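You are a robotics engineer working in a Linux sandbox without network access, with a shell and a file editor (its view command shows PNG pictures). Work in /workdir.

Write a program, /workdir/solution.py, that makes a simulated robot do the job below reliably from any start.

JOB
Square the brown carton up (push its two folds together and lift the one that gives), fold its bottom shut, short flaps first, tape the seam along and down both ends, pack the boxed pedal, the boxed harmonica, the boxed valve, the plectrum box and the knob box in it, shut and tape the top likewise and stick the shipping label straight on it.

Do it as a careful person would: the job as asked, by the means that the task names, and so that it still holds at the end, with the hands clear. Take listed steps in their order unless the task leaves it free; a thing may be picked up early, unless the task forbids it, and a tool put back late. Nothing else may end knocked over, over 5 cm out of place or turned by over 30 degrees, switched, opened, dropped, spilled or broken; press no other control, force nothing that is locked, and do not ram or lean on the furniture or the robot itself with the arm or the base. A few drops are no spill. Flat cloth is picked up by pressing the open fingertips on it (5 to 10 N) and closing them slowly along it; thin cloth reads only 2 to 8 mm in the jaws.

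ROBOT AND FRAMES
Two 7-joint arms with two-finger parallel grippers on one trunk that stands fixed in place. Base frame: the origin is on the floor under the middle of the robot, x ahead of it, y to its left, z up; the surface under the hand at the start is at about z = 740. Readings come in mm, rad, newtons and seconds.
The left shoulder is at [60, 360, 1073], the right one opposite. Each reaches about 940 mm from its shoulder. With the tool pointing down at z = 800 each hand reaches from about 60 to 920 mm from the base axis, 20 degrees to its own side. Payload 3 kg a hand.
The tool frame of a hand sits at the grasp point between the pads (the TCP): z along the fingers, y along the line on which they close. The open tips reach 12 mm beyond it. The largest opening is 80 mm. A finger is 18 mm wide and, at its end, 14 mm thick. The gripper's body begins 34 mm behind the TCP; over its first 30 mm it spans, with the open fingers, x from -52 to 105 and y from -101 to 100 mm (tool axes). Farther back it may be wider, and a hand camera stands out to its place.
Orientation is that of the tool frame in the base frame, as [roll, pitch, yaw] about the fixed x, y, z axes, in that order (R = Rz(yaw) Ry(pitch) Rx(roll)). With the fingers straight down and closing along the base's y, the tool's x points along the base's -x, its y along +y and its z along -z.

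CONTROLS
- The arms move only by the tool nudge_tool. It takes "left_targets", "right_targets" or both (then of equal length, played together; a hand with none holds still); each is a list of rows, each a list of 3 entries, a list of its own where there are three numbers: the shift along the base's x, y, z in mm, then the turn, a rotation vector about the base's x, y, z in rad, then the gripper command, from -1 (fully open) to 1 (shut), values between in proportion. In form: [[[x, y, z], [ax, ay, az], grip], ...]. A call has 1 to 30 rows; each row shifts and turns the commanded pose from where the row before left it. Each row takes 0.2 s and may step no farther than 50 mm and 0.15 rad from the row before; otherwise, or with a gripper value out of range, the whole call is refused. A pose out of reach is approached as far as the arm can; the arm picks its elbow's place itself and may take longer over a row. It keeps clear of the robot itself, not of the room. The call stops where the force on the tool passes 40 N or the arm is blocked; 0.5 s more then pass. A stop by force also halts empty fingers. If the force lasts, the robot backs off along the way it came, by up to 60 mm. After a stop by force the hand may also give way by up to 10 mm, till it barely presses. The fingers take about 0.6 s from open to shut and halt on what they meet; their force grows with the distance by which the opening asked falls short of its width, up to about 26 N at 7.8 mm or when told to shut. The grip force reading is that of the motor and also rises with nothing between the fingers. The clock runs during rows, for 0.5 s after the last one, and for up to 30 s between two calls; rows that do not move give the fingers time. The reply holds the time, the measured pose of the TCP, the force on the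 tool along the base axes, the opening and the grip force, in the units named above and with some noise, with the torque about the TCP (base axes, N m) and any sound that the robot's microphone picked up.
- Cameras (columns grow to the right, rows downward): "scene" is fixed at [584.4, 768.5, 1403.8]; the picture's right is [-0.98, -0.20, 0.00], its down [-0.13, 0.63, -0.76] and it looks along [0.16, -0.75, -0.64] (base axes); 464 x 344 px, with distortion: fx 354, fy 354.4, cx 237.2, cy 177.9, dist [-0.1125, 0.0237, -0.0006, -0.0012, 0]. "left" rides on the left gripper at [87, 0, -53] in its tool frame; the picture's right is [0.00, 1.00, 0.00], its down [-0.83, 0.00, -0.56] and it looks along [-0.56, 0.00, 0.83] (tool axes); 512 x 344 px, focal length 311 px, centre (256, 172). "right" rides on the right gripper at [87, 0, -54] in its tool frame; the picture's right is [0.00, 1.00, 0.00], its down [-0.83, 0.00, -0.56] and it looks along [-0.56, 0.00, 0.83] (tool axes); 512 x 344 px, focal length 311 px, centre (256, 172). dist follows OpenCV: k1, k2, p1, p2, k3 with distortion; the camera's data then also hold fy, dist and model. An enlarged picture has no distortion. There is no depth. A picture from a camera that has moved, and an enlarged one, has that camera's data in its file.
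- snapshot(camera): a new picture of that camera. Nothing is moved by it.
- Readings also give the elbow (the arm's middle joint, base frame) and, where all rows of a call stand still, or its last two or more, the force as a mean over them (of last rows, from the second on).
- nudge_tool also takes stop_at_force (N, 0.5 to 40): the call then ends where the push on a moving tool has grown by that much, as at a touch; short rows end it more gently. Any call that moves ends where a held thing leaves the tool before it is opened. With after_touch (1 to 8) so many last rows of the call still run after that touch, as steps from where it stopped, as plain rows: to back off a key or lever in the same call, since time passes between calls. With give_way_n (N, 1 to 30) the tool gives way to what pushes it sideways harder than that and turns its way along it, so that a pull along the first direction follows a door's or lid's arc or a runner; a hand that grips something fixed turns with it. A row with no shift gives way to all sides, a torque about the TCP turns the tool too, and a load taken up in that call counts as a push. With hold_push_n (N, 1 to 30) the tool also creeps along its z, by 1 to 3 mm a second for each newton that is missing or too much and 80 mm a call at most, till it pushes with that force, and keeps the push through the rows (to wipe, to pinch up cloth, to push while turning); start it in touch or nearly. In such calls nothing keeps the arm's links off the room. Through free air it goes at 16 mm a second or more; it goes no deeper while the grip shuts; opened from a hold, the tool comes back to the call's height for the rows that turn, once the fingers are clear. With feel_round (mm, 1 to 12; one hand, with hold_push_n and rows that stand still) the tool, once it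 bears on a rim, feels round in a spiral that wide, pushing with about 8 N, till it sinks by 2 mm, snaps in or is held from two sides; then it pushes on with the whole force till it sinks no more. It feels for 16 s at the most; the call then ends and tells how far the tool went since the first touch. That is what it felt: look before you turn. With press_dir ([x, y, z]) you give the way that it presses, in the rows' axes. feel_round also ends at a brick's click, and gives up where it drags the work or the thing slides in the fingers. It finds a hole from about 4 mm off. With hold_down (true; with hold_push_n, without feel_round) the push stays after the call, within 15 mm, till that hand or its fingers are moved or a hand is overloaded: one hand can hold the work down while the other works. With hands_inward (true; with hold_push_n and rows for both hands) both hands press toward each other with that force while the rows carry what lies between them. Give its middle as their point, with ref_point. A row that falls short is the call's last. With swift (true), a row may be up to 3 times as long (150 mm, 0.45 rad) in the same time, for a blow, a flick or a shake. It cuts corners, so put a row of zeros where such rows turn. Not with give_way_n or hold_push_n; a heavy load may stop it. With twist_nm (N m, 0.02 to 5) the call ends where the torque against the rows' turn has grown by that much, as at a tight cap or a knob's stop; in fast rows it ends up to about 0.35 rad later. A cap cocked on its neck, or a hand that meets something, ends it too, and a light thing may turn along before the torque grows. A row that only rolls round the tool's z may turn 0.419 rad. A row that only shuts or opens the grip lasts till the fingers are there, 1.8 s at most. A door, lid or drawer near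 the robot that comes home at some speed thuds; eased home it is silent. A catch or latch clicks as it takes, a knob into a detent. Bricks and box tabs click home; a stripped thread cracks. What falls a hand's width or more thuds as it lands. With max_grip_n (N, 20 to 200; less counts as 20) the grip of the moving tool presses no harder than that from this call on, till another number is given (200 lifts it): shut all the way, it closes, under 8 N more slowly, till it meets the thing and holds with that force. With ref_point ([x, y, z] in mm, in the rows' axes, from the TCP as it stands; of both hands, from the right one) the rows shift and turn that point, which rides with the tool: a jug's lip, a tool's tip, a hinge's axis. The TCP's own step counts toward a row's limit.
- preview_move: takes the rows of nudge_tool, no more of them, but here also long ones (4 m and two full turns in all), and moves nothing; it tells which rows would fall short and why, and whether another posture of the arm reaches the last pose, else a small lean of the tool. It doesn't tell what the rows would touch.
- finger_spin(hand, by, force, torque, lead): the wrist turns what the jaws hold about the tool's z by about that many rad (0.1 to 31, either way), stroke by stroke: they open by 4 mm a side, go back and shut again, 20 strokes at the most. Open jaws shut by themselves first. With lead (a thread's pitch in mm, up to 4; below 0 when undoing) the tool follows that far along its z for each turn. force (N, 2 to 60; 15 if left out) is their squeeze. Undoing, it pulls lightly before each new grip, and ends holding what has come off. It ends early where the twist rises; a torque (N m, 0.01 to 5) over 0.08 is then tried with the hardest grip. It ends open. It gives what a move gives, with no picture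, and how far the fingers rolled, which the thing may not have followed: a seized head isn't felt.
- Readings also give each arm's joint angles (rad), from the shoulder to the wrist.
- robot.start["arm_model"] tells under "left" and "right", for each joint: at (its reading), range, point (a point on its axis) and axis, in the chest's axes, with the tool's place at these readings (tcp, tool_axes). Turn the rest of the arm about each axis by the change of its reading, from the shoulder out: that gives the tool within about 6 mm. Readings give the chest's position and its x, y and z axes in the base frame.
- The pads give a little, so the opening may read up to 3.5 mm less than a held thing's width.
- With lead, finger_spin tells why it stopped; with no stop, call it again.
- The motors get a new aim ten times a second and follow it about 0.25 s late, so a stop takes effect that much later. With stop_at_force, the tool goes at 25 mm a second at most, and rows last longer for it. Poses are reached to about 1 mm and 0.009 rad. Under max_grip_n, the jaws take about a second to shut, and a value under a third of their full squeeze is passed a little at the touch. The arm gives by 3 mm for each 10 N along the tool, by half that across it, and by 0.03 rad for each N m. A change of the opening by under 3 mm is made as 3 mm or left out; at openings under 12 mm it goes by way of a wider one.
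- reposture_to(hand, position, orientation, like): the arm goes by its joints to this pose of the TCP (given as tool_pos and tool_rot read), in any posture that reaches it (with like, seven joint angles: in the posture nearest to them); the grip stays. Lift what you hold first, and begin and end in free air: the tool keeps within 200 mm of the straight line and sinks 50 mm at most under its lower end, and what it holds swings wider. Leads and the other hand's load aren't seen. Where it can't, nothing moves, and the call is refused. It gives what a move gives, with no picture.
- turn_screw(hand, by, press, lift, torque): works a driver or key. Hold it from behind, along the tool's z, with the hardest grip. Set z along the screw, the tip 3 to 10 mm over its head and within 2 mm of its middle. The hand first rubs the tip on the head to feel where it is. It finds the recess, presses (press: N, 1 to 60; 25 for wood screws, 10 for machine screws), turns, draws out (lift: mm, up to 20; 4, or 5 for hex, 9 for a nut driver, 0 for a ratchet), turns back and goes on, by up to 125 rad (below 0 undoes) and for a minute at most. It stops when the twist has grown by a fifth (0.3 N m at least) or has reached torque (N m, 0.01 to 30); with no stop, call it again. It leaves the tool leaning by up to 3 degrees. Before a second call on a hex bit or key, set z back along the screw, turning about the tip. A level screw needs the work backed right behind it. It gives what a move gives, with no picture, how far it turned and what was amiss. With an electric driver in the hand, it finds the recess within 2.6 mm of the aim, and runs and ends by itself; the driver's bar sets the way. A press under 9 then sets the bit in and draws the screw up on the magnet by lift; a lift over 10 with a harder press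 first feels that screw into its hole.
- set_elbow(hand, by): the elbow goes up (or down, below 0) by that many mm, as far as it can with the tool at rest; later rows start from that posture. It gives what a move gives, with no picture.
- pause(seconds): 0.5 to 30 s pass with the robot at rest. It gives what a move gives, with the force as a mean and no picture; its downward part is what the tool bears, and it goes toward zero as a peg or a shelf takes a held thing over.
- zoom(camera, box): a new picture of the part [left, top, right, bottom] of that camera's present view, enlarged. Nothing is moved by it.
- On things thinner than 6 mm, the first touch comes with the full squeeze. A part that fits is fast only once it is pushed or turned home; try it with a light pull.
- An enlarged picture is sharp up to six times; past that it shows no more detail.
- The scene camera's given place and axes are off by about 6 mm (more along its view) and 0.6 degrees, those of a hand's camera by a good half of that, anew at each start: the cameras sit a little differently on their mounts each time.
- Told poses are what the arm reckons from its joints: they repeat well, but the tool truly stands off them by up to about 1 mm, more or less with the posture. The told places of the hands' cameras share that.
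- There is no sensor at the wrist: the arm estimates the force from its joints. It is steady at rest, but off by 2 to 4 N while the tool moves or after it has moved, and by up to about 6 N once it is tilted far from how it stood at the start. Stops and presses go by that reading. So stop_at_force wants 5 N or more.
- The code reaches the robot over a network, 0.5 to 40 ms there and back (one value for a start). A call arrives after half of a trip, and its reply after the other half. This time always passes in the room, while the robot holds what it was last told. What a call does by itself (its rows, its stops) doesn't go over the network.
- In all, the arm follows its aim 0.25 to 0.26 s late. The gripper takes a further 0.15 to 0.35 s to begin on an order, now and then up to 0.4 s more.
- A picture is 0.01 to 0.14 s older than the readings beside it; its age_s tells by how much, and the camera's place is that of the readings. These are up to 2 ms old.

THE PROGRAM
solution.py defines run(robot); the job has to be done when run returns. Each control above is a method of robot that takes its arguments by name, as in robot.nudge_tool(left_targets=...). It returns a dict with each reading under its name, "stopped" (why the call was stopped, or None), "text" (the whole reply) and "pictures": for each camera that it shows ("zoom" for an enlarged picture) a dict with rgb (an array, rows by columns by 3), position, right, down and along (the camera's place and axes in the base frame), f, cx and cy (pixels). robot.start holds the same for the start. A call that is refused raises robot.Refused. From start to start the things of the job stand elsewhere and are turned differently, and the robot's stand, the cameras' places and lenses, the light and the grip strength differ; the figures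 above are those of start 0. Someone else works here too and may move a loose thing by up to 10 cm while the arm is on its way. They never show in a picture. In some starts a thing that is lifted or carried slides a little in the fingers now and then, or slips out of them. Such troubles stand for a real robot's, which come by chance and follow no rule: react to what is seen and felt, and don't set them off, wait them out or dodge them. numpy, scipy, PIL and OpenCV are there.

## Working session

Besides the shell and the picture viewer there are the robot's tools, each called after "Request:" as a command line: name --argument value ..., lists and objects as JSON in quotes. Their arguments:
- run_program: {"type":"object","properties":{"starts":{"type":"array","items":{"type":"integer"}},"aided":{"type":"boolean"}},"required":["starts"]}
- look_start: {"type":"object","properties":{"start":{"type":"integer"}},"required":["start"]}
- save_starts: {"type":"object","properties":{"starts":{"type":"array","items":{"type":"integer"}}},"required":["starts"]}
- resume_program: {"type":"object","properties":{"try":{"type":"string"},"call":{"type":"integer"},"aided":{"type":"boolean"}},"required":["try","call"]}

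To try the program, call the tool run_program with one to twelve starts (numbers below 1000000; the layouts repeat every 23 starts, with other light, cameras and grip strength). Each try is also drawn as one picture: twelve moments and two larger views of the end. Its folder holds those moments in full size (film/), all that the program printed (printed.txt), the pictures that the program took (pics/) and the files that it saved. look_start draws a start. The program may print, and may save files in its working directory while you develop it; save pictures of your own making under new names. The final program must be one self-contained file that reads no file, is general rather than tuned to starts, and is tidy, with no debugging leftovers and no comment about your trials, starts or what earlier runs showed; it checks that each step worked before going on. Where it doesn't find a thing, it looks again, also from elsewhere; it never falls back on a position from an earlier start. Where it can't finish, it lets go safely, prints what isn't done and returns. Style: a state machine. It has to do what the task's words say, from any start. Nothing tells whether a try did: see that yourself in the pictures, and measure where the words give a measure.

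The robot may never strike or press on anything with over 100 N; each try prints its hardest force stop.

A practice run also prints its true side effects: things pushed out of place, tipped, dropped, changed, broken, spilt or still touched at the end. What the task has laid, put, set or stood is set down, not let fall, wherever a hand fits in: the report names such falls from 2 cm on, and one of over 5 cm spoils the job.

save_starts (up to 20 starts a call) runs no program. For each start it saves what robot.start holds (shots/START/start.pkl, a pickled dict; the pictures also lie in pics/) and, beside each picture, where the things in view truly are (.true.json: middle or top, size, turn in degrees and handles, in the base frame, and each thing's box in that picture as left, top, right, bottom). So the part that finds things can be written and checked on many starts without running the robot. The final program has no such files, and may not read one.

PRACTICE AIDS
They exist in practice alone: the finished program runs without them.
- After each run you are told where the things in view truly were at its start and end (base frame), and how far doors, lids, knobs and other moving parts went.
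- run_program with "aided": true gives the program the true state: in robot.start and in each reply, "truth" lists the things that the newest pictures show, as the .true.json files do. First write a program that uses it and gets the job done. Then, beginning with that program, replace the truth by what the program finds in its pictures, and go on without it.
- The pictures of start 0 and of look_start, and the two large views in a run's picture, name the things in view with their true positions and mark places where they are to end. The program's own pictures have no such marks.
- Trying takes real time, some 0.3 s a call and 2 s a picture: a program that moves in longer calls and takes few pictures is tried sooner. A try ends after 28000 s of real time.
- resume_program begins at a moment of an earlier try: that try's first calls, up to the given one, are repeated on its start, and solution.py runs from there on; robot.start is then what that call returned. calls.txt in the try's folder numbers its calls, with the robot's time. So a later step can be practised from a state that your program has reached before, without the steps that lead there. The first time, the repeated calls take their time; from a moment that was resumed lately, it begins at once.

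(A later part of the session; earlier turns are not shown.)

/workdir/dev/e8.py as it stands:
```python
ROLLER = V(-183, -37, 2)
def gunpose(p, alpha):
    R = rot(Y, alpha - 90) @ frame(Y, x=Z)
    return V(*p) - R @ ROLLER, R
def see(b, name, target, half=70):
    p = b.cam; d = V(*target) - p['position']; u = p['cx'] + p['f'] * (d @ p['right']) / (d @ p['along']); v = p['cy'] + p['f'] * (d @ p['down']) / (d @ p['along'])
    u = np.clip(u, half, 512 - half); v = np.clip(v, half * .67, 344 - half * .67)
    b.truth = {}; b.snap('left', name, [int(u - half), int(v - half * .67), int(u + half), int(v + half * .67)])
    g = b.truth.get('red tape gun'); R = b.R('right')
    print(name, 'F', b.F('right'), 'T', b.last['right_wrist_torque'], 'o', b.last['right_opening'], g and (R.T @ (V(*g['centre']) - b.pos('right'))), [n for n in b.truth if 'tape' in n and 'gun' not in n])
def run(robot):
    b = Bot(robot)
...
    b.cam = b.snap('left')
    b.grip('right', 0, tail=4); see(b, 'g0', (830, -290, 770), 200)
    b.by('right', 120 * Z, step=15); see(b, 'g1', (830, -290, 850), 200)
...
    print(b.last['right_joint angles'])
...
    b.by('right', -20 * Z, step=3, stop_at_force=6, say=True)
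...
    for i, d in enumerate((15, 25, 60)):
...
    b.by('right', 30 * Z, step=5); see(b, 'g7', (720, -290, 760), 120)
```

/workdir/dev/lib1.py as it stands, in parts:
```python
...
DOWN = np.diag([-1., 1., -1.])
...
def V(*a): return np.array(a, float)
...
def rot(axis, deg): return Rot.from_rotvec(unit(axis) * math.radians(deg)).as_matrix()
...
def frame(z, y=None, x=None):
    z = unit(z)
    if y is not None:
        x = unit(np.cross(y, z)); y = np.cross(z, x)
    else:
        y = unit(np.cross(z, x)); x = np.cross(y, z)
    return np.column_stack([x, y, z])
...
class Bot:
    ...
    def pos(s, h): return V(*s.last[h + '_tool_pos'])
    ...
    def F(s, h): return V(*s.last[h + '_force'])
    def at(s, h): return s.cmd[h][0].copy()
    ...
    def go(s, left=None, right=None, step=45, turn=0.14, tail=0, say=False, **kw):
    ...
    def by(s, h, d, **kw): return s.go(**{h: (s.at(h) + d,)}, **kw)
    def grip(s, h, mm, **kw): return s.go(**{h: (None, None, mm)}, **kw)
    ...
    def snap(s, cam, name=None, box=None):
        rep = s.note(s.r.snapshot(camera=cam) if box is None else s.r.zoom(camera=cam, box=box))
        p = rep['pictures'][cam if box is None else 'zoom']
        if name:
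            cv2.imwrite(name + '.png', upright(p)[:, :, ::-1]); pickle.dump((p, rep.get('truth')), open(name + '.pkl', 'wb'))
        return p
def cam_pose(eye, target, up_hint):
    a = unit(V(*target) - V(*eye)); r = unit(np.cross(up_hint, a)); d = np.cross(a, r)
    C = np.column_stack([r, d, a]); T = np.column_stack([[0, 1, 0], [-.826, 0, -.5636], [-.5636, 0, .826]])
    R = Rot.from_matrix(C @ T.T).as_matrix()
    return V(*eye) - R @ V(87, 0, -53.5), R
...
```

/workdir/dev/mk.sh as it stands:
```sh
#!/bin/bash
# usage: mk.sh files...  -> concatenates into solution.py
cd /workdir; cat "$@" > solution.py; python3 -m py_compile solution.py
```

Request:
run_program --starts '[0]' --aided true

```text
start 0: the program crashed; ended at 5 s after 1 calls; force stops 1, the hardest at 40 N; side effects: order label feed is still touched; picture: runs/014_start0/film.png
truly, at the start (base frame, mm): brown carton middle [740.0, 44.0, 742.0], turned -88.0 degrees; boxed pedal middle [875.0, 295.0, 764.0], turned -90.0 degrees; brown carton inside top [695.0, 42.0, 818.0], turned -88.0 degrees; boxed harmonica middle [795.0, 295.0, 757.0], turned -90.0 degrees; boxed valve middle [725.0, 295.0, 759.0], turned -90.0 degrees; plectrum box middle [655.0, 337.0, 756.0], turned -90.0 degrees; knob box middle [655.0, 253.0, 758.0], turned -90.0 degrees; shipping label middle [774.0, -450.0, 815.0], turned -90.0 degrees; brown carton back bottom flap middle [657.0, -109.0, 751.0], turned to 0.0 degrees (shut 90.0, open 0.0); red tape gun middle [770.0, -290.0, 769.0], turned 0.0 degrees; brown carton back wall middle [745.0, -106.0, 751.0], turned to 178.0 degrees (shut 90.0, open 0.0); brown carton back top flap middle [834.0, -103.0, 751.0], turned to 0.0 degrees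 (shut 90.0, open 0.0); brown carton left bottom flap middle [654.0, 76.0, 748.0], turned to 0.0 degrees (shut 90.0, open 0.0); goods board middle [765.0, 295.0, 744.0], turned -90.0 degrees; brown carton front bottom flap middle [651.0, 40.0, 742.0], turned to 0.0 degrees (shut 90.0, open 0.0); label feeder middle [800.0, -450.0, 777.0], turned -90.0 degrees
truly, at the end (base frame, mm): brown carton middle [740.0, 44.0, 742.0], turned -88.0 degrees; boxed pedal middle [875.0, 295.0, 764.0], turned -90.0 degrees; brown carton inside top [695.0, 42.0, 818.0], turned -88.0 degrees; boxed harmonica middle [795.0, 295.0, 757.0], turned -90.0 degrees; boxed valve middle [725.0, 295.0, 759.0], turned -90.0 degrees; plectrum box middle [655.0, 337.0, 756.0], turned -90.0 degrees; knob box middle [655.0, 253.0, 758.0], turned -90.0 degrees; red tape gun middle [770.0, -290.0, 769.0], turned 0.0 degrees; brown carton back wall middle [745.0, -106.0, 751.0], turned to 178.0 degrees (shut 90.0, open 0.0); brown carton back bottom flap middle [657.0, -109.0, 751.0], turned to 0.0 degrees (shut 90.0, open 0.0); brown carton right wall middle [747.0, -141.0, 744.0], turned to 2.0 degrees (shut 90.0, open 0.0); label feeder middle [800.0, -450.0, 777.0], turned -90.0 degrees; brown carton back top flap middle [834.0, -103.0, 751.0], turned to 0.0 degrees (shut 90.0, open 0.0); brown carton front bottom flap middle [651.0, 40.0, 742.0], turned to 0.0 degrees (shut 90.0, open 0.0); brown carton left wall middle [739.0, 79.0, 748.0], turned to 2.0 degrees (shut 90.0, open 0.0); brown carton left bottom flap middle [654.0, 76.0, 748.0], turned to 0.0 degrees (shut 90.0, open 0.0)
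truly, parts that move: brown carton back bottom flap turns from 90 (shut) to 0 (open) degrees: 0 at the start, 0 to 0 on the way, 0 at the end; brown carton back wall turns from 90 (shut) to 0 (open) degrees: 178 at the start, 178 to 178 on the way, 178 at the end; brown carton back top flap turns from 90 (shut) to 0 (open) degrees: 0 at the start, 0 to 0 on the way, 0 at the end; brown carton left bottom flap turns from 90 (shut) to 0 (open) degrees: 0 at the start, 0 to 0 on the way, 0 at the end; brown carton front bottom flap turns from 90 (shut) to 0 (open) degrees: 0 at the start, 0 to 0 on the way, 0 at the end; brown carton left wall turns from 90 (shut) to 0 (open) degrees: 2 at the start, 2 to 2 on the way, 2 at the end; brown carton right wall turns from 90 (shut) to 0 (open) degrees: 2 at the start, 2 to 2 on the way, 2 at the end
t5 l p[713. -87. 875.] e0 F[1. 1. 2.] o80.0 r p[ 736. -305.  781.] e0 F[ 1. -2. -1.] o50.0 stopped in row 19 (right hand): the force on the tool passed its limit at 40 N (the readin
Traceback (most recent call last):
  File "solution.py", line 106, in run
    b.go(right=[((735, -304, 860), DOWN, 50), ((735, -304, 770),)], left=cam_pose((640, -20, 900), (750, -290, 800), X), step=30)
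    ~~~~^^^^^^^^^^^^^^^^^^^^^^^^^^^^^^^^^^^^^^^^^^^^^^^^^^^^^^^^^^^^^^^^^^^^^^^^^^^^^^^^^^^^^^^^^^^^^^^^^^^^^^^^^^^^^^^^^^^^^^^^^
  File "solution.py", line 67, in go
    if rep['stopped'] and 'as was asked' not in rep['stopped'] and s.strict: raise RuntimeError(rep['stopped'])
                                                                             ^^^^^^^^^^^^^^^^^^^^^^^^^^^^^^^^^^
RuntimeError: stopped in row 19 (right hand): the force on the tool passed its limit at 40 N (the readings are from after the stop); the commanded pose is now the measured one
```

```bash
cd /workdir/runs/014_start0; cat > ../../dev/strip.py <<'EOF'
import sys,cv2,numpy as np
# strip.py out height width files... : packs pictures at equal height into rows
out,H,W=sys.argv[1],int(sys.argv[2]),int(sys.argv[3]); rows=[[]]
for f in sys.argv[4:]:
    im=cv2.imread(f)
    if im is None: continue
    k=H/im.shape[0]; im=cv2.resize(im,(int(im.shape[1]*k),H),interpolation=cv2.INTER_CUBIC if k>1 else cv2.INTER_AREA)
    cv2.putText(im,f.split('/')[-1][:-4],(3,12),0,0.45,(0,255,255),1)
    if sum(i.shape[1] for i in rows[-1])+im.shape[1]>W: rows.append([])
    rows[-1].append(im)
rows=[np.hstack(r) for r in rows]; w=max(r.shape[1] for r in rows)
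cv2.imwrite(out,np.vstack([np.pad(r,((0,0),(0,w-r.shape[1]),(0,0))) for r in rows]))
EOF
python3 ../../dev/strip.py /workdir/tmp/a.png 440 1250 g[0-7].png
```

```text
[ WARN:0@0.015] global loadsave.cpp:275 findDecoder imread_('g[0-7].png'): can't open/read file: check file path/integrity
Traceback (most recent call last):
  File "/workdir/runs/014_start0/../../dev/strip.py", line 11, in <module>
    rows=[np.hstack(r) for r in rows]; w=max(r.shape[1] for r in rows)
          ~~~~~~~~~^^^
ValueError: need at least one array to concatenate
```

View /workdir/tmp/a.png

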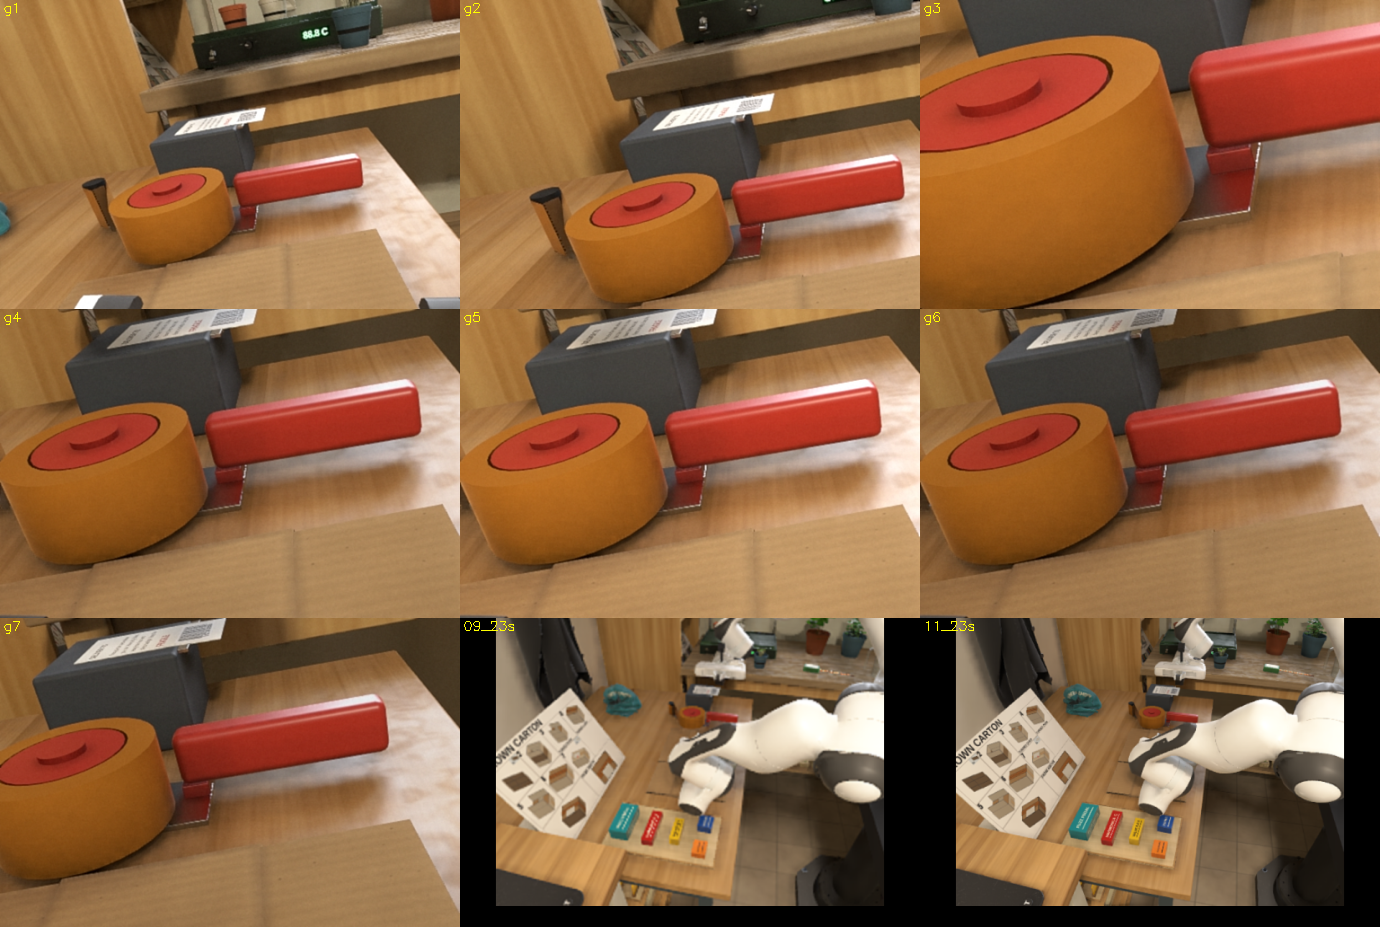

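```bash
cd /workdir
sed -i 's/(735, -304, 860)/(712, -304, 860)/; s/(735, -304, 770)/(712, -304, 770)/; s/V(-183, -37, 2)/V(-206, -37, 2)/' dev/e8.py; rm tmp/a.png; dev/mk.sh dev/lib1.py dev/e8.py
```

```text
(no output)
```

Request:
run_program --starts '[0]' --aided true

```text
start 0: the program ran to its end; ended at 24 s after 20 calls; force stops 0; side effects: order gun is still touched; picture: runs/015_start0/film.png
truly, at the start (base frame, mm): brown carton middle [740.0, 44.0, 742.0], turned -88.0 degrees; boxed pedal middle [875.0, 295.0, 764.0], turned -90.0 degrees; brown carton inside top [695.0, 42.0, 818.0], turned -88.0 degrees; boxed harmonica middle [795.0, 295.0, 757.0], turned -90.0 degrees; boxed valve middle [725.0, 295.0, 759.0], turned -90.0 degrees; plectrum box middle [655.0, 337.0, 756.0], turned -90.0 degrees; knob box middle [655.0, 253.0, 758.0], turned -90.0 degrees; shipping label middle [774.0, -450.0, 815.0], turned -90.0 degrees; brown carton back bottom flap middle [657.0, -109.0, 751.0], turned to 0.0 degrees (shut 90.0, open 0.0); red tape gun middle [770.0, -290.0, 769.0], turned 0.0 degrees; brown carton back wall middle [745.0, -106.0, 751.0], turned to 178.0 degrees (shut 90.0, open 0.0); brown carton back top flap middle [834.0, -103.0, 751.0], turned to 0.0 degrees (shut 90.0, open 0.0); brown carton left bottom flap middle [654.0, 76.0, 748.0], turned to 0.0 degrees (shut 90.0, open 0.0); goods board middle [765.0, 295.0, 744.0], turned -90.0 degrees; brown carton front bottom flap middle [651.0, 40.0, 742.0], turned to 0.0 degrees (shut 90.0, open 0.0); label feeder middle [800.0, -450.0, 777.0], turned -90.0 degrees
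truly, at the end (base frame, mm): brown carton middle [742.0, 49.0, 742.0], turned -89.0 degrees; boxed pedal middle [875.0, 295.0, 764.0], turned -90.0 degrees; brown carton inside top [697.0, 48.0, 818.0], turned -89.0 degrees; boxed harmonica middle [795.0, 295.0, 757.0], turned -90.0 degrees; boxed valve middle [725.0, 295.0, 759.0], turned -90.0 degrees; plectrum box middle [655.0, 337.0, 756.0], turned -90.0 degrees; knob box middle [655.0, 253.0, 758.0], turned -90.0 degrees; shipping label middle [774.0, -450.0, 815.0], turned -90.0 degrees; red tape gun middle [724.0, -267.0, 920.0], turned 90.0 degrees; brown carton back wall middle [744.0, -101.0, 751.0], turned to 178.0 degrees (shut 90.0, open 0.0); brown carton back bottom flap middle [655.0, -103.0, 751.0], turned to 0.0 degrees (shut 90.0, open 0.0); brown carton back top flap middle [833.0, -100.0, 751.0], turned to 0.0 degrees (shut 90.0, open 0.0); brown carton front bottom flap middle [653.0, 47.0, 742.0], turned to 0.0 degrees (shut 90.0, open 0.0); brown carton left wall middle [741.0, 84.0, 748.0], turned to 2.0 degrees (shut 90.0, open 0.0); brown carton left bottom flap middle [656.0, 82.0, 748.0], turned to 0.0 degrees (shut 90.0, open 0.0); brown carton front top flap middle [830.0, 50.0, 742.0], turned to 0.0 degrees (shut 90.0, open 0.0)
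truly, parts that move: brown carton back bottom flap turns from 90 (shut) to 0 (open) degrees: 0 at the start, 0 to 0 on the way, 0 at the end; brown carton back wall turns from 90 (shut) to 0 (open) degrees: 178 at the start, 178 to 178 on the way, 178 at the end; brown carton back top flap turns from 90 (shut) to 0 (open) degrees: 0 at the start, 0 to 0 on the way, 0 at the end; brown carton left bottom flap turns from 90 (shut) to 0 (open) degrees: 0 at the start, 0 to 0 on the way, 0 at the end; brown carton front bottom flap turns from 90 (shut) to 0 (open) degrees: 0 at the start, 0 to 0 on the way, 0 at the end; brown carton left wall turns from 90 (shut) to 0 (open) degrees: 2 at the start, 2 to 2 on the way, 2 at the end; brown carton front top flap turns from 90 (shut) to 0 (open) degrees: 0 at the start, 0 to 0 on the way, 0 at the end
g0 F [-1.5 -0.4 -1.8] T [-0.05, -0.03, 0.09] o 21.8 [-57.4  17.7   1.6] []
g1 F [-1.6 -1.4 -7.2] T [0.02, 0.32, -0.13] o 21.8 [-53.   17.6  23.1] []
t12 r p[ 806. -293. 1006.] e2 F[-2.  0. -8.] o21.8 
g2 F [-2.3  0.2 -8.4] T [0.14, 0.23, -0.04] o 21.8 [-53.1  16.8  26.4] []
[-0.428, 1.037, 0.394, 1.108, 1.173, 1.587, 1.059]
t15 r p[ 806. -293.  946.] e1 F[-3.  0. -6.] o21.8 
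g3 F [-2.1 -0.8 -6.8] T [-0.17, 0.17, 0.08] o 21.8 [-53.7  16.4  25.7] []
g4 F [-1.8  0.3 -6.8] T [0.08, 0.12, 0.17] o 21.8 [-53.5  16.6  26.4] []
g5 F [-2.  -0.4 -5.4] T [-0.06, -0.05, -0.11] o 21.8 [-53.   16.7  25.9] []
g6 F [-2.3  0.4 -5.7] T [-0.08, 0.1, 0.2] o 21.8 [-53.5  16.6  25.5] []
g7 F [-3.9 -0.7 -7.9] T [0.05, 0.23, -0.28] o 21.8 [-53.5  17.2  25.8] []
```

```bash
cd /workdir/runs/015_start0; python3 ../../dev/strip.py /workdir/tmp/a.png 440 1250 g[0-7].png
```

```text
(no output)
```

View /workdir/tmp/a.png

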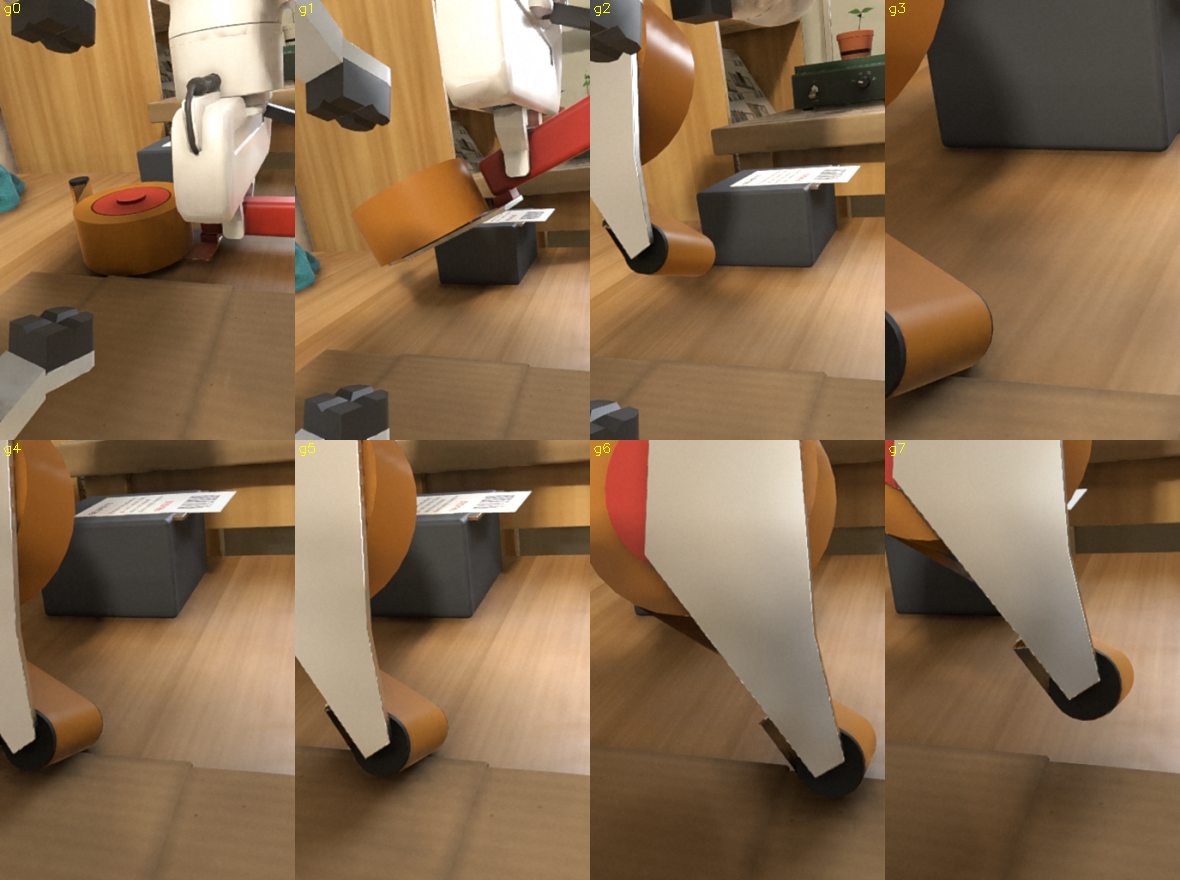

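```bash
cd /workdir
python3 - <<'EOF'
s=open('dev/e8.py').read()
s=s.replace("""    b.by('right', 120 * Z, step=15); see(b, 'g1', (830, -290, 850), 200)
""","""    d = b.at('right') - V(927, -304, 740)
    b.go(right=[(V(927 - 1.8 * a, -304, 740.5) + rot(Y, a) @ d, rot(Y, a) @ DOWN) for a in range(5, 71, 5)], step=20)
""")
s=s.replace("ROLLER = V(-206, -37, 2)","ROLLER = V(-203, -36, 2)")
s=s.replace("b.go(right=gunpose((770, -290, 800), 90), step=30, say=True)","b.by('right', 40 * Z); b.go(right=gunpose((770, -290, 800), 90), step=30, say=True)")
s=s.replace("see(b, 'g0', (830, -290, 770), 200)","pass")
s=s.replace("cam_pose((640, -20, 900), (750, -290, 800), X)","cam_pose((680, -20, 900), (770, -290, 800), X)")
open('dev/e8.py','w').write(s)
EOF
python3 - <<'EOF'
import sys; sys.path.insert(0,'/workdir/dev')
from lib1 import *
print(rot(Y,70)@V(-215,0,30), rot(Y,70)@DOWN)
EOF
```

```text
[-45.3   0.  212.3] [[-0.3  0.  -0.9]
 [ 0.   1.   0. ]
 [ 0.9  0.  -0.3]]
```

```bash
cd /workdir
cat > dev/e8.py <<'EOF'
def see(b, name, target, half=70):
    p = b.cam; d = V(*target) - p['position']; u = p['cx'] + p['f'] * (d @ p['right']) / (d @ p['along']); v = p['cy'] + p['f'] * (d @ p['down']) / (d @ p['along'])
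    u = np.clip(u, half, 512 - half); v = np.clip(v, half * .67, 344 - half * .67)
    b.truth = {}; b.snap('left', name, [int(u - half), int(v - half * .67), int(u + half), int(v + half * .67)])
    g = b.truth.get('red tape gun'); R = b.R('right')
    c = g and (R.T @ (V(*g['centre']) - b.pos('right')))
    print(name, 'F', b.F('right'), 'T', b.last['right_wrist_torque'], 'o', b.last['right_opening'], c, g and (g['yaw'], g['tilt']), [n for n in b.truth if 'tape' in n and 'gun' not in n])
    return c
def run(robot):
    b = Bot(robot)
    RG = rot(Y, -17) @ DOWN
    b.go(right=[((700, -307, 860), RG, 50), ((728, -307, 770),)], left=cam_pose((690, -20, 900), (750, -290, 800), X), step=30)
    b.cam = b.snap('left')
    b.grip('right', 0, tail=4); c0 = see(b, 'g0', (770, -290, 770), 200)
    b.by('right', 90 * Z, step=15); c1 = see(b, 'g1', (770, -290, 850), 200)
    b.snap('right', 'own')
    delta = 17 + math.degrees(math.atan2(c1[2], -c1[0]) - math.atan2(c0[2], -c0[0])); print('delta', delta)
    G = rot(Y, delta)      # gun axes h, n, m in the tool frame
    roller = c1 - G @ V(141.5, 50.5, 0); print(G, roller)
    def gunpose(p, alpha):
        R = rot(Y, alpha - 90) @ frame(Y, x=Z) @ G.T
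        return V(*p) - R @ roller, R
    b.by('right', 60 * Z)
    b.go(right=gunpose((770, -290, 800), 90), step=30, say=True); see(b, 'g2', (770, -290, 820), 150)
    print(b.last['right_joint angles'])
    b.go(right=gunpose((770, -290, 760), 90), step=30)
    b.by('right', -20 * Z, step=3, stop_at_force=6, say=True)
    print('roller', b.pos('right') + b.R('right') @ roller)
    b.by('right', -2 * Z, tail=2); see(b, 'g3', (770, -290, 760))
    for i, d in enumerate((15, 25, 60)):
        b.by('right', -d * X, step=5); see(b, 'g%d' % (4 + i), (740, -290, 760), 120)
    b.by('right', 30 * Z, step=5); see(b, 'g7', (730, -290, 760), 120)
EOF
rm -f tmp/a.png; dev/mk.sh dev/lib1.py dev/e8.py
```

```text
(no output)
```

Request:
run_program --starts '[0]' --aided true

```text
start 0: the program ran to its end; ended at 25 s after 22 calls; force stops 0; side effects: none; picture: runs/016_start0/film.png
truly, at the start (base frame, mm): brown carton middle [740.0, 44.0, 742.0], turned -88.0 degrees; boxed pedal middle [875.0, 295.0, 764.0], turned -90.0 degrees; brown carton inside top [695.0, 42.0, 818.0], turned -88.0 degrees; boxed harmonica middle [795.0, 295.0, 757.0], turned -90.0 degrees; boxed valve middle [725.0, 295.0, 759.0], turned -90.0 degrees; plectrum box middle [655.0, 337.0, 756.0], turned -90.0 degrees; knob box middle [655.0, 253.0, 758.0], turned -90.0 degrees; shipping label middle [774.0, -450.0, 815.0], turned -90.0 degrees; brown carton back bottom flap middle [657.0, -109.0, 751.0], turned to 0.0 degrees (shut 90.0, open 0.0); red tape gun middle [770.0, -290.0, 769.0], turned 0.0 degrees; brown carton back wall middle [745.0, -106.0, 751.0], turned to 178.0 degrees (shut 90.0, open 0.0); brown carton back top flap middle [834.0, -103.0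, 751.0], turned to 0.0 degrees (shut 90.0, open 0.0); brown carton left bottom flap middle [654.0, 76.0, 748.0], turned to 0.0 degrees (shut 90.0, open 0.0); goods board middle [765.0, 295.0, 744.0], turned -90.0 degrees; brown carton front bottom flap middle [651.0, 40.0, 742.0], turned to 0.0 degrees (shut 90.0, open 0.0); label feeder middle [800.0, -450.0, 777.0], turned -90.0 degrees
truly, at the end (base frame, mm): brown carton middle [740.0, 44.0, 742.0], turned -88.0 degrees; boxed pedal middle [875.0, 295.0, 764.0], turned -90.0 degrees; brown carton inside top [695.0, 42.0, 818.0], turned -88.0 degrees; boxed harmonica middle [795.0, 295.0, 757.0], turned -90.0 degrees; boxed valve middle [725.0, 295.0, 759.0], turned -90.0 degrees; plectrum box middle [655.0, 337.0, 756.0], turned -90.0 degrees; knob box middle [655.0, 253.0, 758.0], turned -90.0 degrees; shipping label middle [774.0, -450.0, 815.0], turned -90.0 degrees; brown carton back wall middle [745.0, -106.0, 751.0], turned to 178.0 degrees (shut 90.0, open 0.0); brown carton right wall middle [747.0, -141.0, 744.0], turned to 2.0 degrees (shut 90.0, open 0.0); brown carton back bottom flap middle [657.0, -109.0, 751.0], turned to 0.0 degrees (shut 90.0, open 0.0); brown carton back top flap middle [834.0, -103.0, 751.0], turned to 0.0 degrees (shut 90.0, open 0.0); brown carton right bottom flap middle [662.0, -144.0, 744.0], turned to -0.0 degrees (shut 90.0, open 0.0); brown carton front bottom flap middle [651.0, 40.0, 742.0], turned to 0.0 degrees (shut 90.0, open 0.0); brown carton left wall middle [739.0, 79.0, 748.0], turned to 2.0 degrees (shut 90.0, open 0.0); brown carton front top flap middle [829.0, 47.0, 742.0], turned to 0.0 degrees (shut 90.0, open 0.0)
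truly, parts that move: brown carton back bottom flap turns from 90 (shut) to 0 (open) degrees: 0 at the start, 0 to 0 on the way, 0 at the end; brown carton back wall turns from 90 (shut) to 0 (open) degrees: 178 at the start, 178 to 178 on the way, 178 at the end; brown carton back top flap turns from 90 (shut) to 0 (open) degrees: 0 at the start, 0 to 0 on the way, 0 at the end; brown carton left bottom flap turns from 90 (shut) to 0 (open) degrees: 0 at the start, 0 to 0 on the way, 0 at the end; brown carton front bottom flap turns from 90 (shut) to 0 (open) degrees: 0 at the start, 0 to 0 on the way, 0 at the end; brown carton left wall turns from 90 (shut) to 0 (open) degrees: 2 at the start, 2 to 2 on the way, 2 at the end; brown carton front top flap turns from 90 (shut) to 0 (open) degrees: 0 at the start, 0 to 0 on the way, 0 at the end; brown carton right wall turns from 90 (shut) to 0 (open) degrees: 2 at the start, 2 to 2 on the way, 2 at the end
t4 l p[737. -79. 876.] e23 F[1. 1. 2.] o80.0 r p[ 700. -307.  860.] e94 F[ 0. -0. -2.] o50.0 
t6 r p[ 700. -308.  860.] e94 F[ 1. -0. -2.] o0.0 
g0 F [ 0.9 -0.1 -2.1] T [-0.17, 0.16, 0.27] o 0.0 [-40.6  17.1 107.3] (0.0, 0) []
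t8 r p[ 700. -307.  949.] e93 F[-1. -1. -2.] o0.0 
g1 F [-0.9 -0.7 -2.3] T [0.07, -0.06, 0.17] o 0.0 [-15.   16.3 192.7] (0.0, 0) []
delta 33.28112853978121
[[ 0.8  0.   0.5]
 [ 0.   1.   0. ]
 [-0.5  0.   0.8]] [-133.3  -34.2  270.3]
t9 r p[ 700. -307. 1009.] e94 F[ 0.  0. -3.] o0.0 
t13 r p[ 777. -442. 1150.] e94 F[-3. -2. -3.] o0.0 
g2 F [-3.  -1.5 -2.8] T [0.12, 0.09, 0.01] o 0.0 None None []
[-0.391, 0.829, 0.054, 0.81, 0.906, 1.829, 1.312]
t15 r p[ 776. -442. 1109.] e94 F[-2. -1. -2.] o0.0 
t17 r p[ 776. -442. 1089.] e94 F[-3. -1. -1.] o0.0 
roller [ 741.7 -289.   830. ]
t18 r p[ 776. -442. 1088.] e94 F[-3. -1. -1.] o0.0 
g3 F [-2.7 -0.8 -1.2] T [-0.09, -0.08, 0.31] o 0.0 None None []
t19 r p[ 761. -443. 1087.] e94 F[-2. -0. -1.] o0.0 
g4 F [-2.1 -0.3 -1.2] T [-0.04, -0.05, 0.07] o 0.0 None None []
t20 r p[ 736. -443. 1087.] e94 F[-2. -3. -1.] o0.0 
g5 F [-2.2 -2.8 -1. ] T [-0.06, -0.05, 0.02] o 0.0 None None []
t23 r p[ 676. -443. 1087.] e94 F[-2. -2. -2.] o0.0 
g6 F [-2.4 -1.5 -1.7] T [0.2, 0.06, 0.01] o 0.0 None None []
t25 r p[ 676. -443. 1118.] e94 F[-2. -1. -5.] o0.0 
g7 F [-2.  -0.9 -4.6] T [0.17, 0.0, -0.07] o 0.0 None None []
```

```bash
cd /workdir/runs/016_start0; python3 ../../dev/strip.py /workdir/tmp/a.png 400 1250 own.png g[2-7].png
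```

```text
(no output)
```

View /workdir/tmp/a.png

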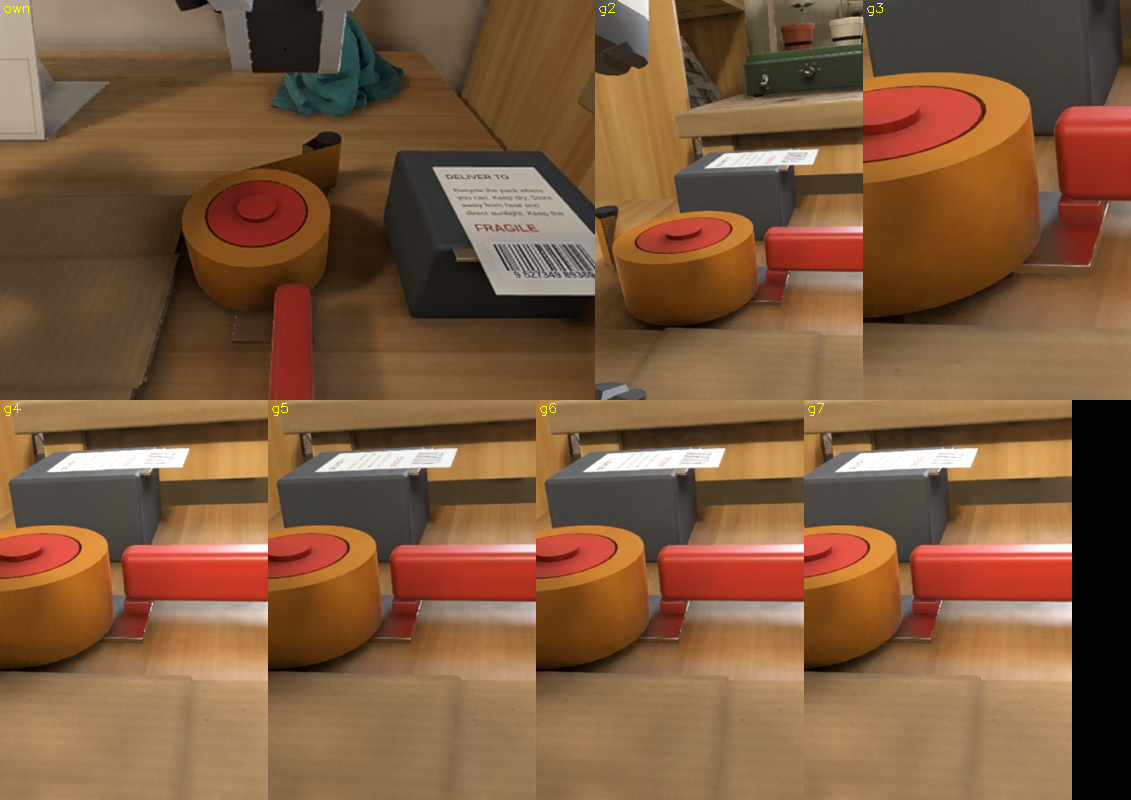

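```bash
cd /workdir; python3 - <<'EOF'
s=open('dev/lib1.py').read()
s=s.replace("""        if rep['stopped'] and 'as was asked' not in rep['stopped'] and s.strict: raise""","""        if s.strict and any(np.linalg.norm(s.pos(h) - s.at(h)) > 6 + 0.8 * np.linalg.norm(s.F(h)) for h in plan): raise RuntimeError([l for l in rep['text'].split('\\n') if not l.startswith(('left_', 'right_', 'chest'))])
        if rep['stopped'] and 'as was asked' not in rep['stopped'] and s.strict: raise""")
open('dev/lib1.py','w').write(s)
s=open('dev/e8.py').read()
s=s.replace("""], left=cam_pose((690, -20, 900), (750, -290, 800), X), step=30)""","""], step=30); b.go(left=cam_pose((630, -20, 900), (750, -290, 800), X))""")
open('dev/e8.py','w').write(s)
EOF
rm -f tmp/a.png; dev/mk.sh dev/lib1.py dev/e8.py
```

```text
(no output)
```

Request:
run_program --starts '[0]' --aided true

```text
start 0: the program ran to its end; ended at 26 s after 23 calls; force stops 0; side effects: order gun is still touched; picture: runs/017_start0/film.png
truly, at the start (base frame, mm): brown carton middle [740.0, 44.0, 742.0], turned -88.0 degrees; boxed pedal middle [875.0, 295.0, 764.0], turned -90.0 degrees; brown carton inside top [695.0, 42.0, 818.0], turned -88.0 degrees; boxed harmonica middle [795.0, 295.0, 757.0], turned -90.0 degrees; boxed valve middle [725.0, 295.0, 759.0], turned -90.0 degrees; plectrum box middle [655.0, 337.0, 756.0], turned -90.0 degrees; knob box middle [655.0, 253.0, 758.0], turned -90.0 degrees; shipping label middle [774.0, -450.0, 815.0], turned -90.0 degrees; brown carton back bottom flap middle [657.0, -109.0, 751.0], turned to 0.0 degrees (shut 90.0, open 0.0); red tape gun middle [770.0, -290.0, 769.0], turned 0.0 degrees; brown carton back wall middle [745.0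, -106.0, 751.0], turned to 178.0 degrees (shut 90.0, open 0.0); brown carton back top flap middle [834.0, -103.0, 751.0], turned to 0.0 degrees (shut 90.0, open 0.0); brown carton left bottom flap middle [654.0, 76.0, 748.0], turned to 0.0 degrees (shut 90.0, open 0.0); goods board middle [765.0, 295.0, 744.0], turned -90.0 degrees; brown carton front bottom flap middle [651.0, 40.0, 742.0], turned to 0.0 degrees (shut 90.0, open 0.0); label feeder middle [800.0, -450.0, 777.0], turned -90.0 degrees
truly, at the end (base frame, mm): brown carton middle [740.0, 44.0, 742.0], turned -88.0 degrees; boxed pedal middle [875.0, 295.0, 764.0], turned -90.0 degrees; brown carton inside top [695.0, 42.0, 818.0], turned -88.0 degrees; boxed harmonica middle [795.0, 295.0, 757.0], turned -90.0 degrees; boxed valve middle [725.0, 295.0, 759.0], turned -90.0 degrees; plectrum box middle [655.0, 337.0, 756.0], turned -90.0 degrees; knob box middle [655.0, 253.0, 758.0], turned -90.0 degrees; shipping label middle [774.0, -450.0, 815.0], turned -90.0 degrees; red tape gun middle [719.0, -306.0, 915.0], turned -90.0 degrees; brown carton back wall middle [745.0, -106.0, 751.0], turned to 178.0 degrees (shut 90.0, open 0.0); brown carton back bottom flap middle [657.0, -109.0, 751.0], turned to 0.0 degrees (shut 90.0, open 0.0); brown carton back top flap middle [834.0, -103.0, 751.0], turned to 0.0 degrees (shut 90.0, open 0.0); brown carton right top flap middle [832.0, -138.0, 744.0], turned to -0.0 degrees (shut 90.0, open 0.0); brown carton front bottom flap middle [651.0, 40.0, 742.0], turned to 0.0 degrees (shut 90.0, open 0.0); brown carton left wall middle [739.0, 79.0, 748.0], turned to 2.0 degrees (shut 90.0, open 0.0); brown carton left bottom flap middle [654.0, 76.0, 748.0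], turned to 0.0 degrees (shut 90.0, open 0.0)
truly, parts that move: brown carton back bottom flap turns from 90 (shut) to 0 (open) degrees: 0 at the start, 0 to 0 on the way, 0 at the end; brown carton back wall turns from 90 (shut) to 0 (open) degrees: 178 at the start, 178 to 178 on the way, 178 at the end; brown carton back top flap turns from 90 (shut) to 0 (open) degrees: 0 at the start, 0 to 0 on the way, 0 at the end; brown carton left bottom flap turns from 90 (shut) to 0 (open) degrees: 0 at the start, 0 to 0 on the way, 0 at the end; brown carton front bottom flap turns from 90 (shut) to 0 (open) degrees: 0 at the start, 0 to 0 on the way, 0 at the end; brown carton front top flap turns from 90 (shut) to 0 (open) degrees: 0 at the start, 0 to 0 on the way, 0 at the end; brown carton left wall turns from 90 (shut) to 0 (open) degrees: 2 at the start, 2 to 2 on the way, 2 at the end; brown carton right top flap turns from 90 (shut) to 0 (open) degrees: -0 at the start, -0 to -0 on the way, -0 at the end
g0 F [-0.7 -1.  -1.3] T [-0.06, 0.1, -0.01] o 21.8 [-40.2  18.3  13.4] (0.0, 0) []
g1 F [ 0.5 -1.  -6.6] T [-0.26, 0.35, 0.02] o 21.8 [-39.2  18.2  13.4] (0.0, 1) []
delta 17.410032561490198
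[[ 1.   0.   0.3]
 [ 0.   1.   0. ]
 [-0.3  0.   1. ]] [-174.3  -32.3   55.8]
t14 r p[ 803. -291.  982.] e1 F[-3.  1. -6.] o22.0 
g2 F [-3.1  0.6 -6.1] T [0.07, 0.06, -0.1] o 22.0 [-41.2  17.1  -3.6] (-90.0, 65) []
[-0.353, 0.937, 0.3, 1.175, 1.023, 1.461, 1.077]
t17 r p[ 803. -290.  925.] e0 F[-3.  0. -6.] o21.8 stopped in row 7 (right hand): the force on the tool changed by as much as was asked; the 
roller [ 771.5 -289.3  742.2]
g3 F [-1.9  1.8  1. ] T [-0.14, 0.17, 0.05] o 21.8 [-41.9  17.5  -3.4] (-90.0, 65) []
g4 F [0.5 1.7 0.5] T [0.13, 0.4, 0.16] o 21.8 [-41.7  17.   -3.3] (-91.0, 65) []
g5 F [ 0.3 -1.2 -1.1] T [-0.23, 0.22, 0.15] o 21.8 [-41.9  16.5  -2.6] (-91.0, 65) []
g6 F [-1.6 -1.2 -2.6] T [-0.01, 0.13, 0.13] o 21.8 [-42.1  16.9  -3.4] (-90.0, 65) []
g7 F [-1.9 -0.9 -8.2] T [0.17, 0.18, 0.11] o 21.8 [-41.4  16.5  -3.2] (-90.0, 65) []
```

```bash
cd /workdir/runs/017_start0; python3 ../../dev/strip.py /workdir/tmp/a.png 300 1250 own.png g[2-7].png film/0[56]*
```

```text
(no output)
```

View /workdir/tmp/a.png

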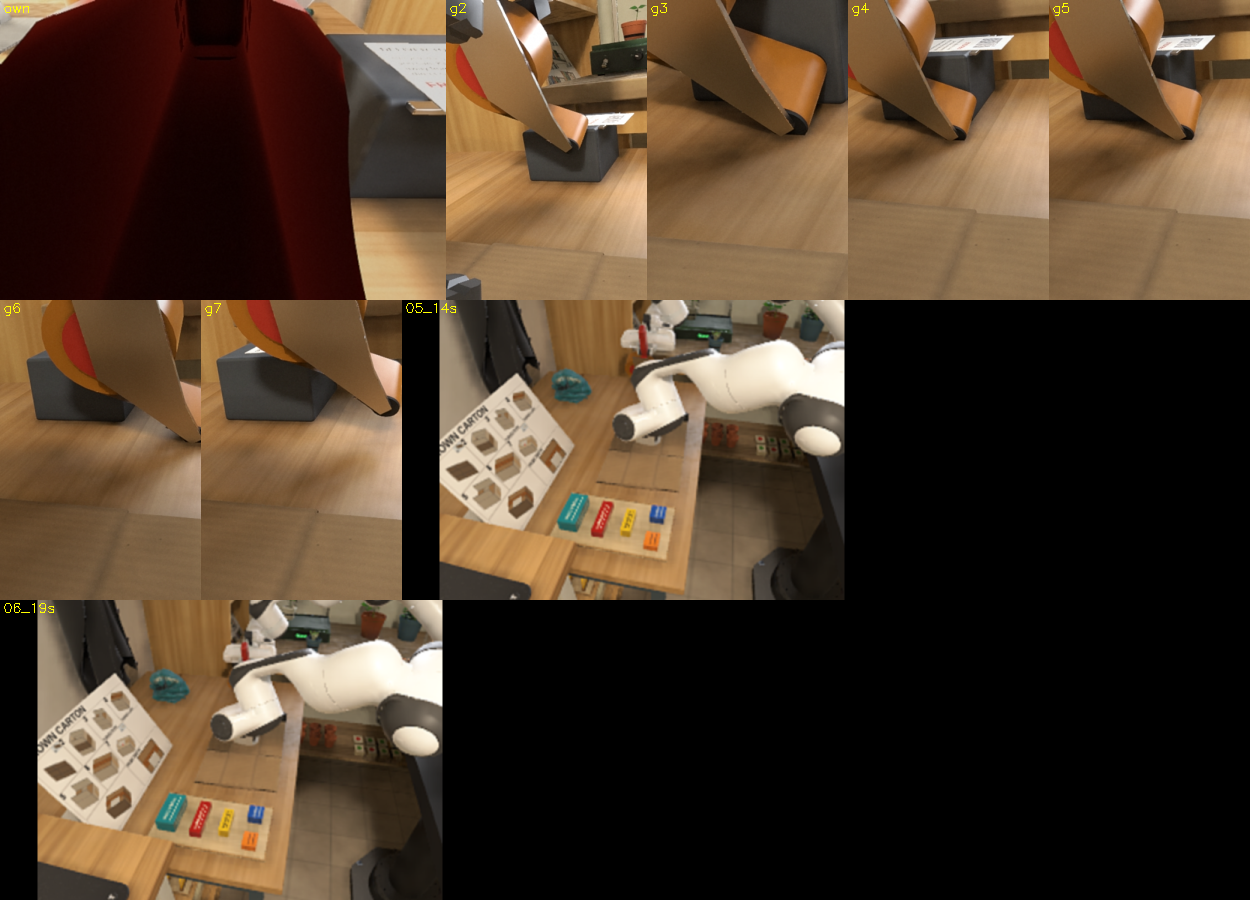

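```bash
cd /workdir
head -9 runs/017_start0/calls.txt | tr '\n' ';'; python3 - <<'EOF'
s=open('dev/e8.py').read()
a=s.index("    RG = rot"); z=s.index("    G = rot(Y, delta)")
s=s[:a]+"    b.cam = b.snap('left'); delta = 17.4; c1 = V(-39.5, 18.2, 13.4)\n"+s[z:]
s=s.replace("""    b.by('right', 60 * Z)
""","""    b.by('right', 210 * Z); b.go(right=gunpose((770, -290, 890), 90))
""")
open('dev/e8b.py','w').write(s)
EOF
rm -f tmp/a.png; dev/mk.sh dev/lib1.py dev/e8b.py
```

```text
1 2.7 s nudge_tool;2 5.7 s nudge_tool;3 5.7 s snapshot;4 7.7 s nudge_tool;5 7.7 s zoom;6 9.4 s nudge_tool;7 9.4 s zoom;8 9.4 s snapshot;9 10.5 s nudge_tool;
```

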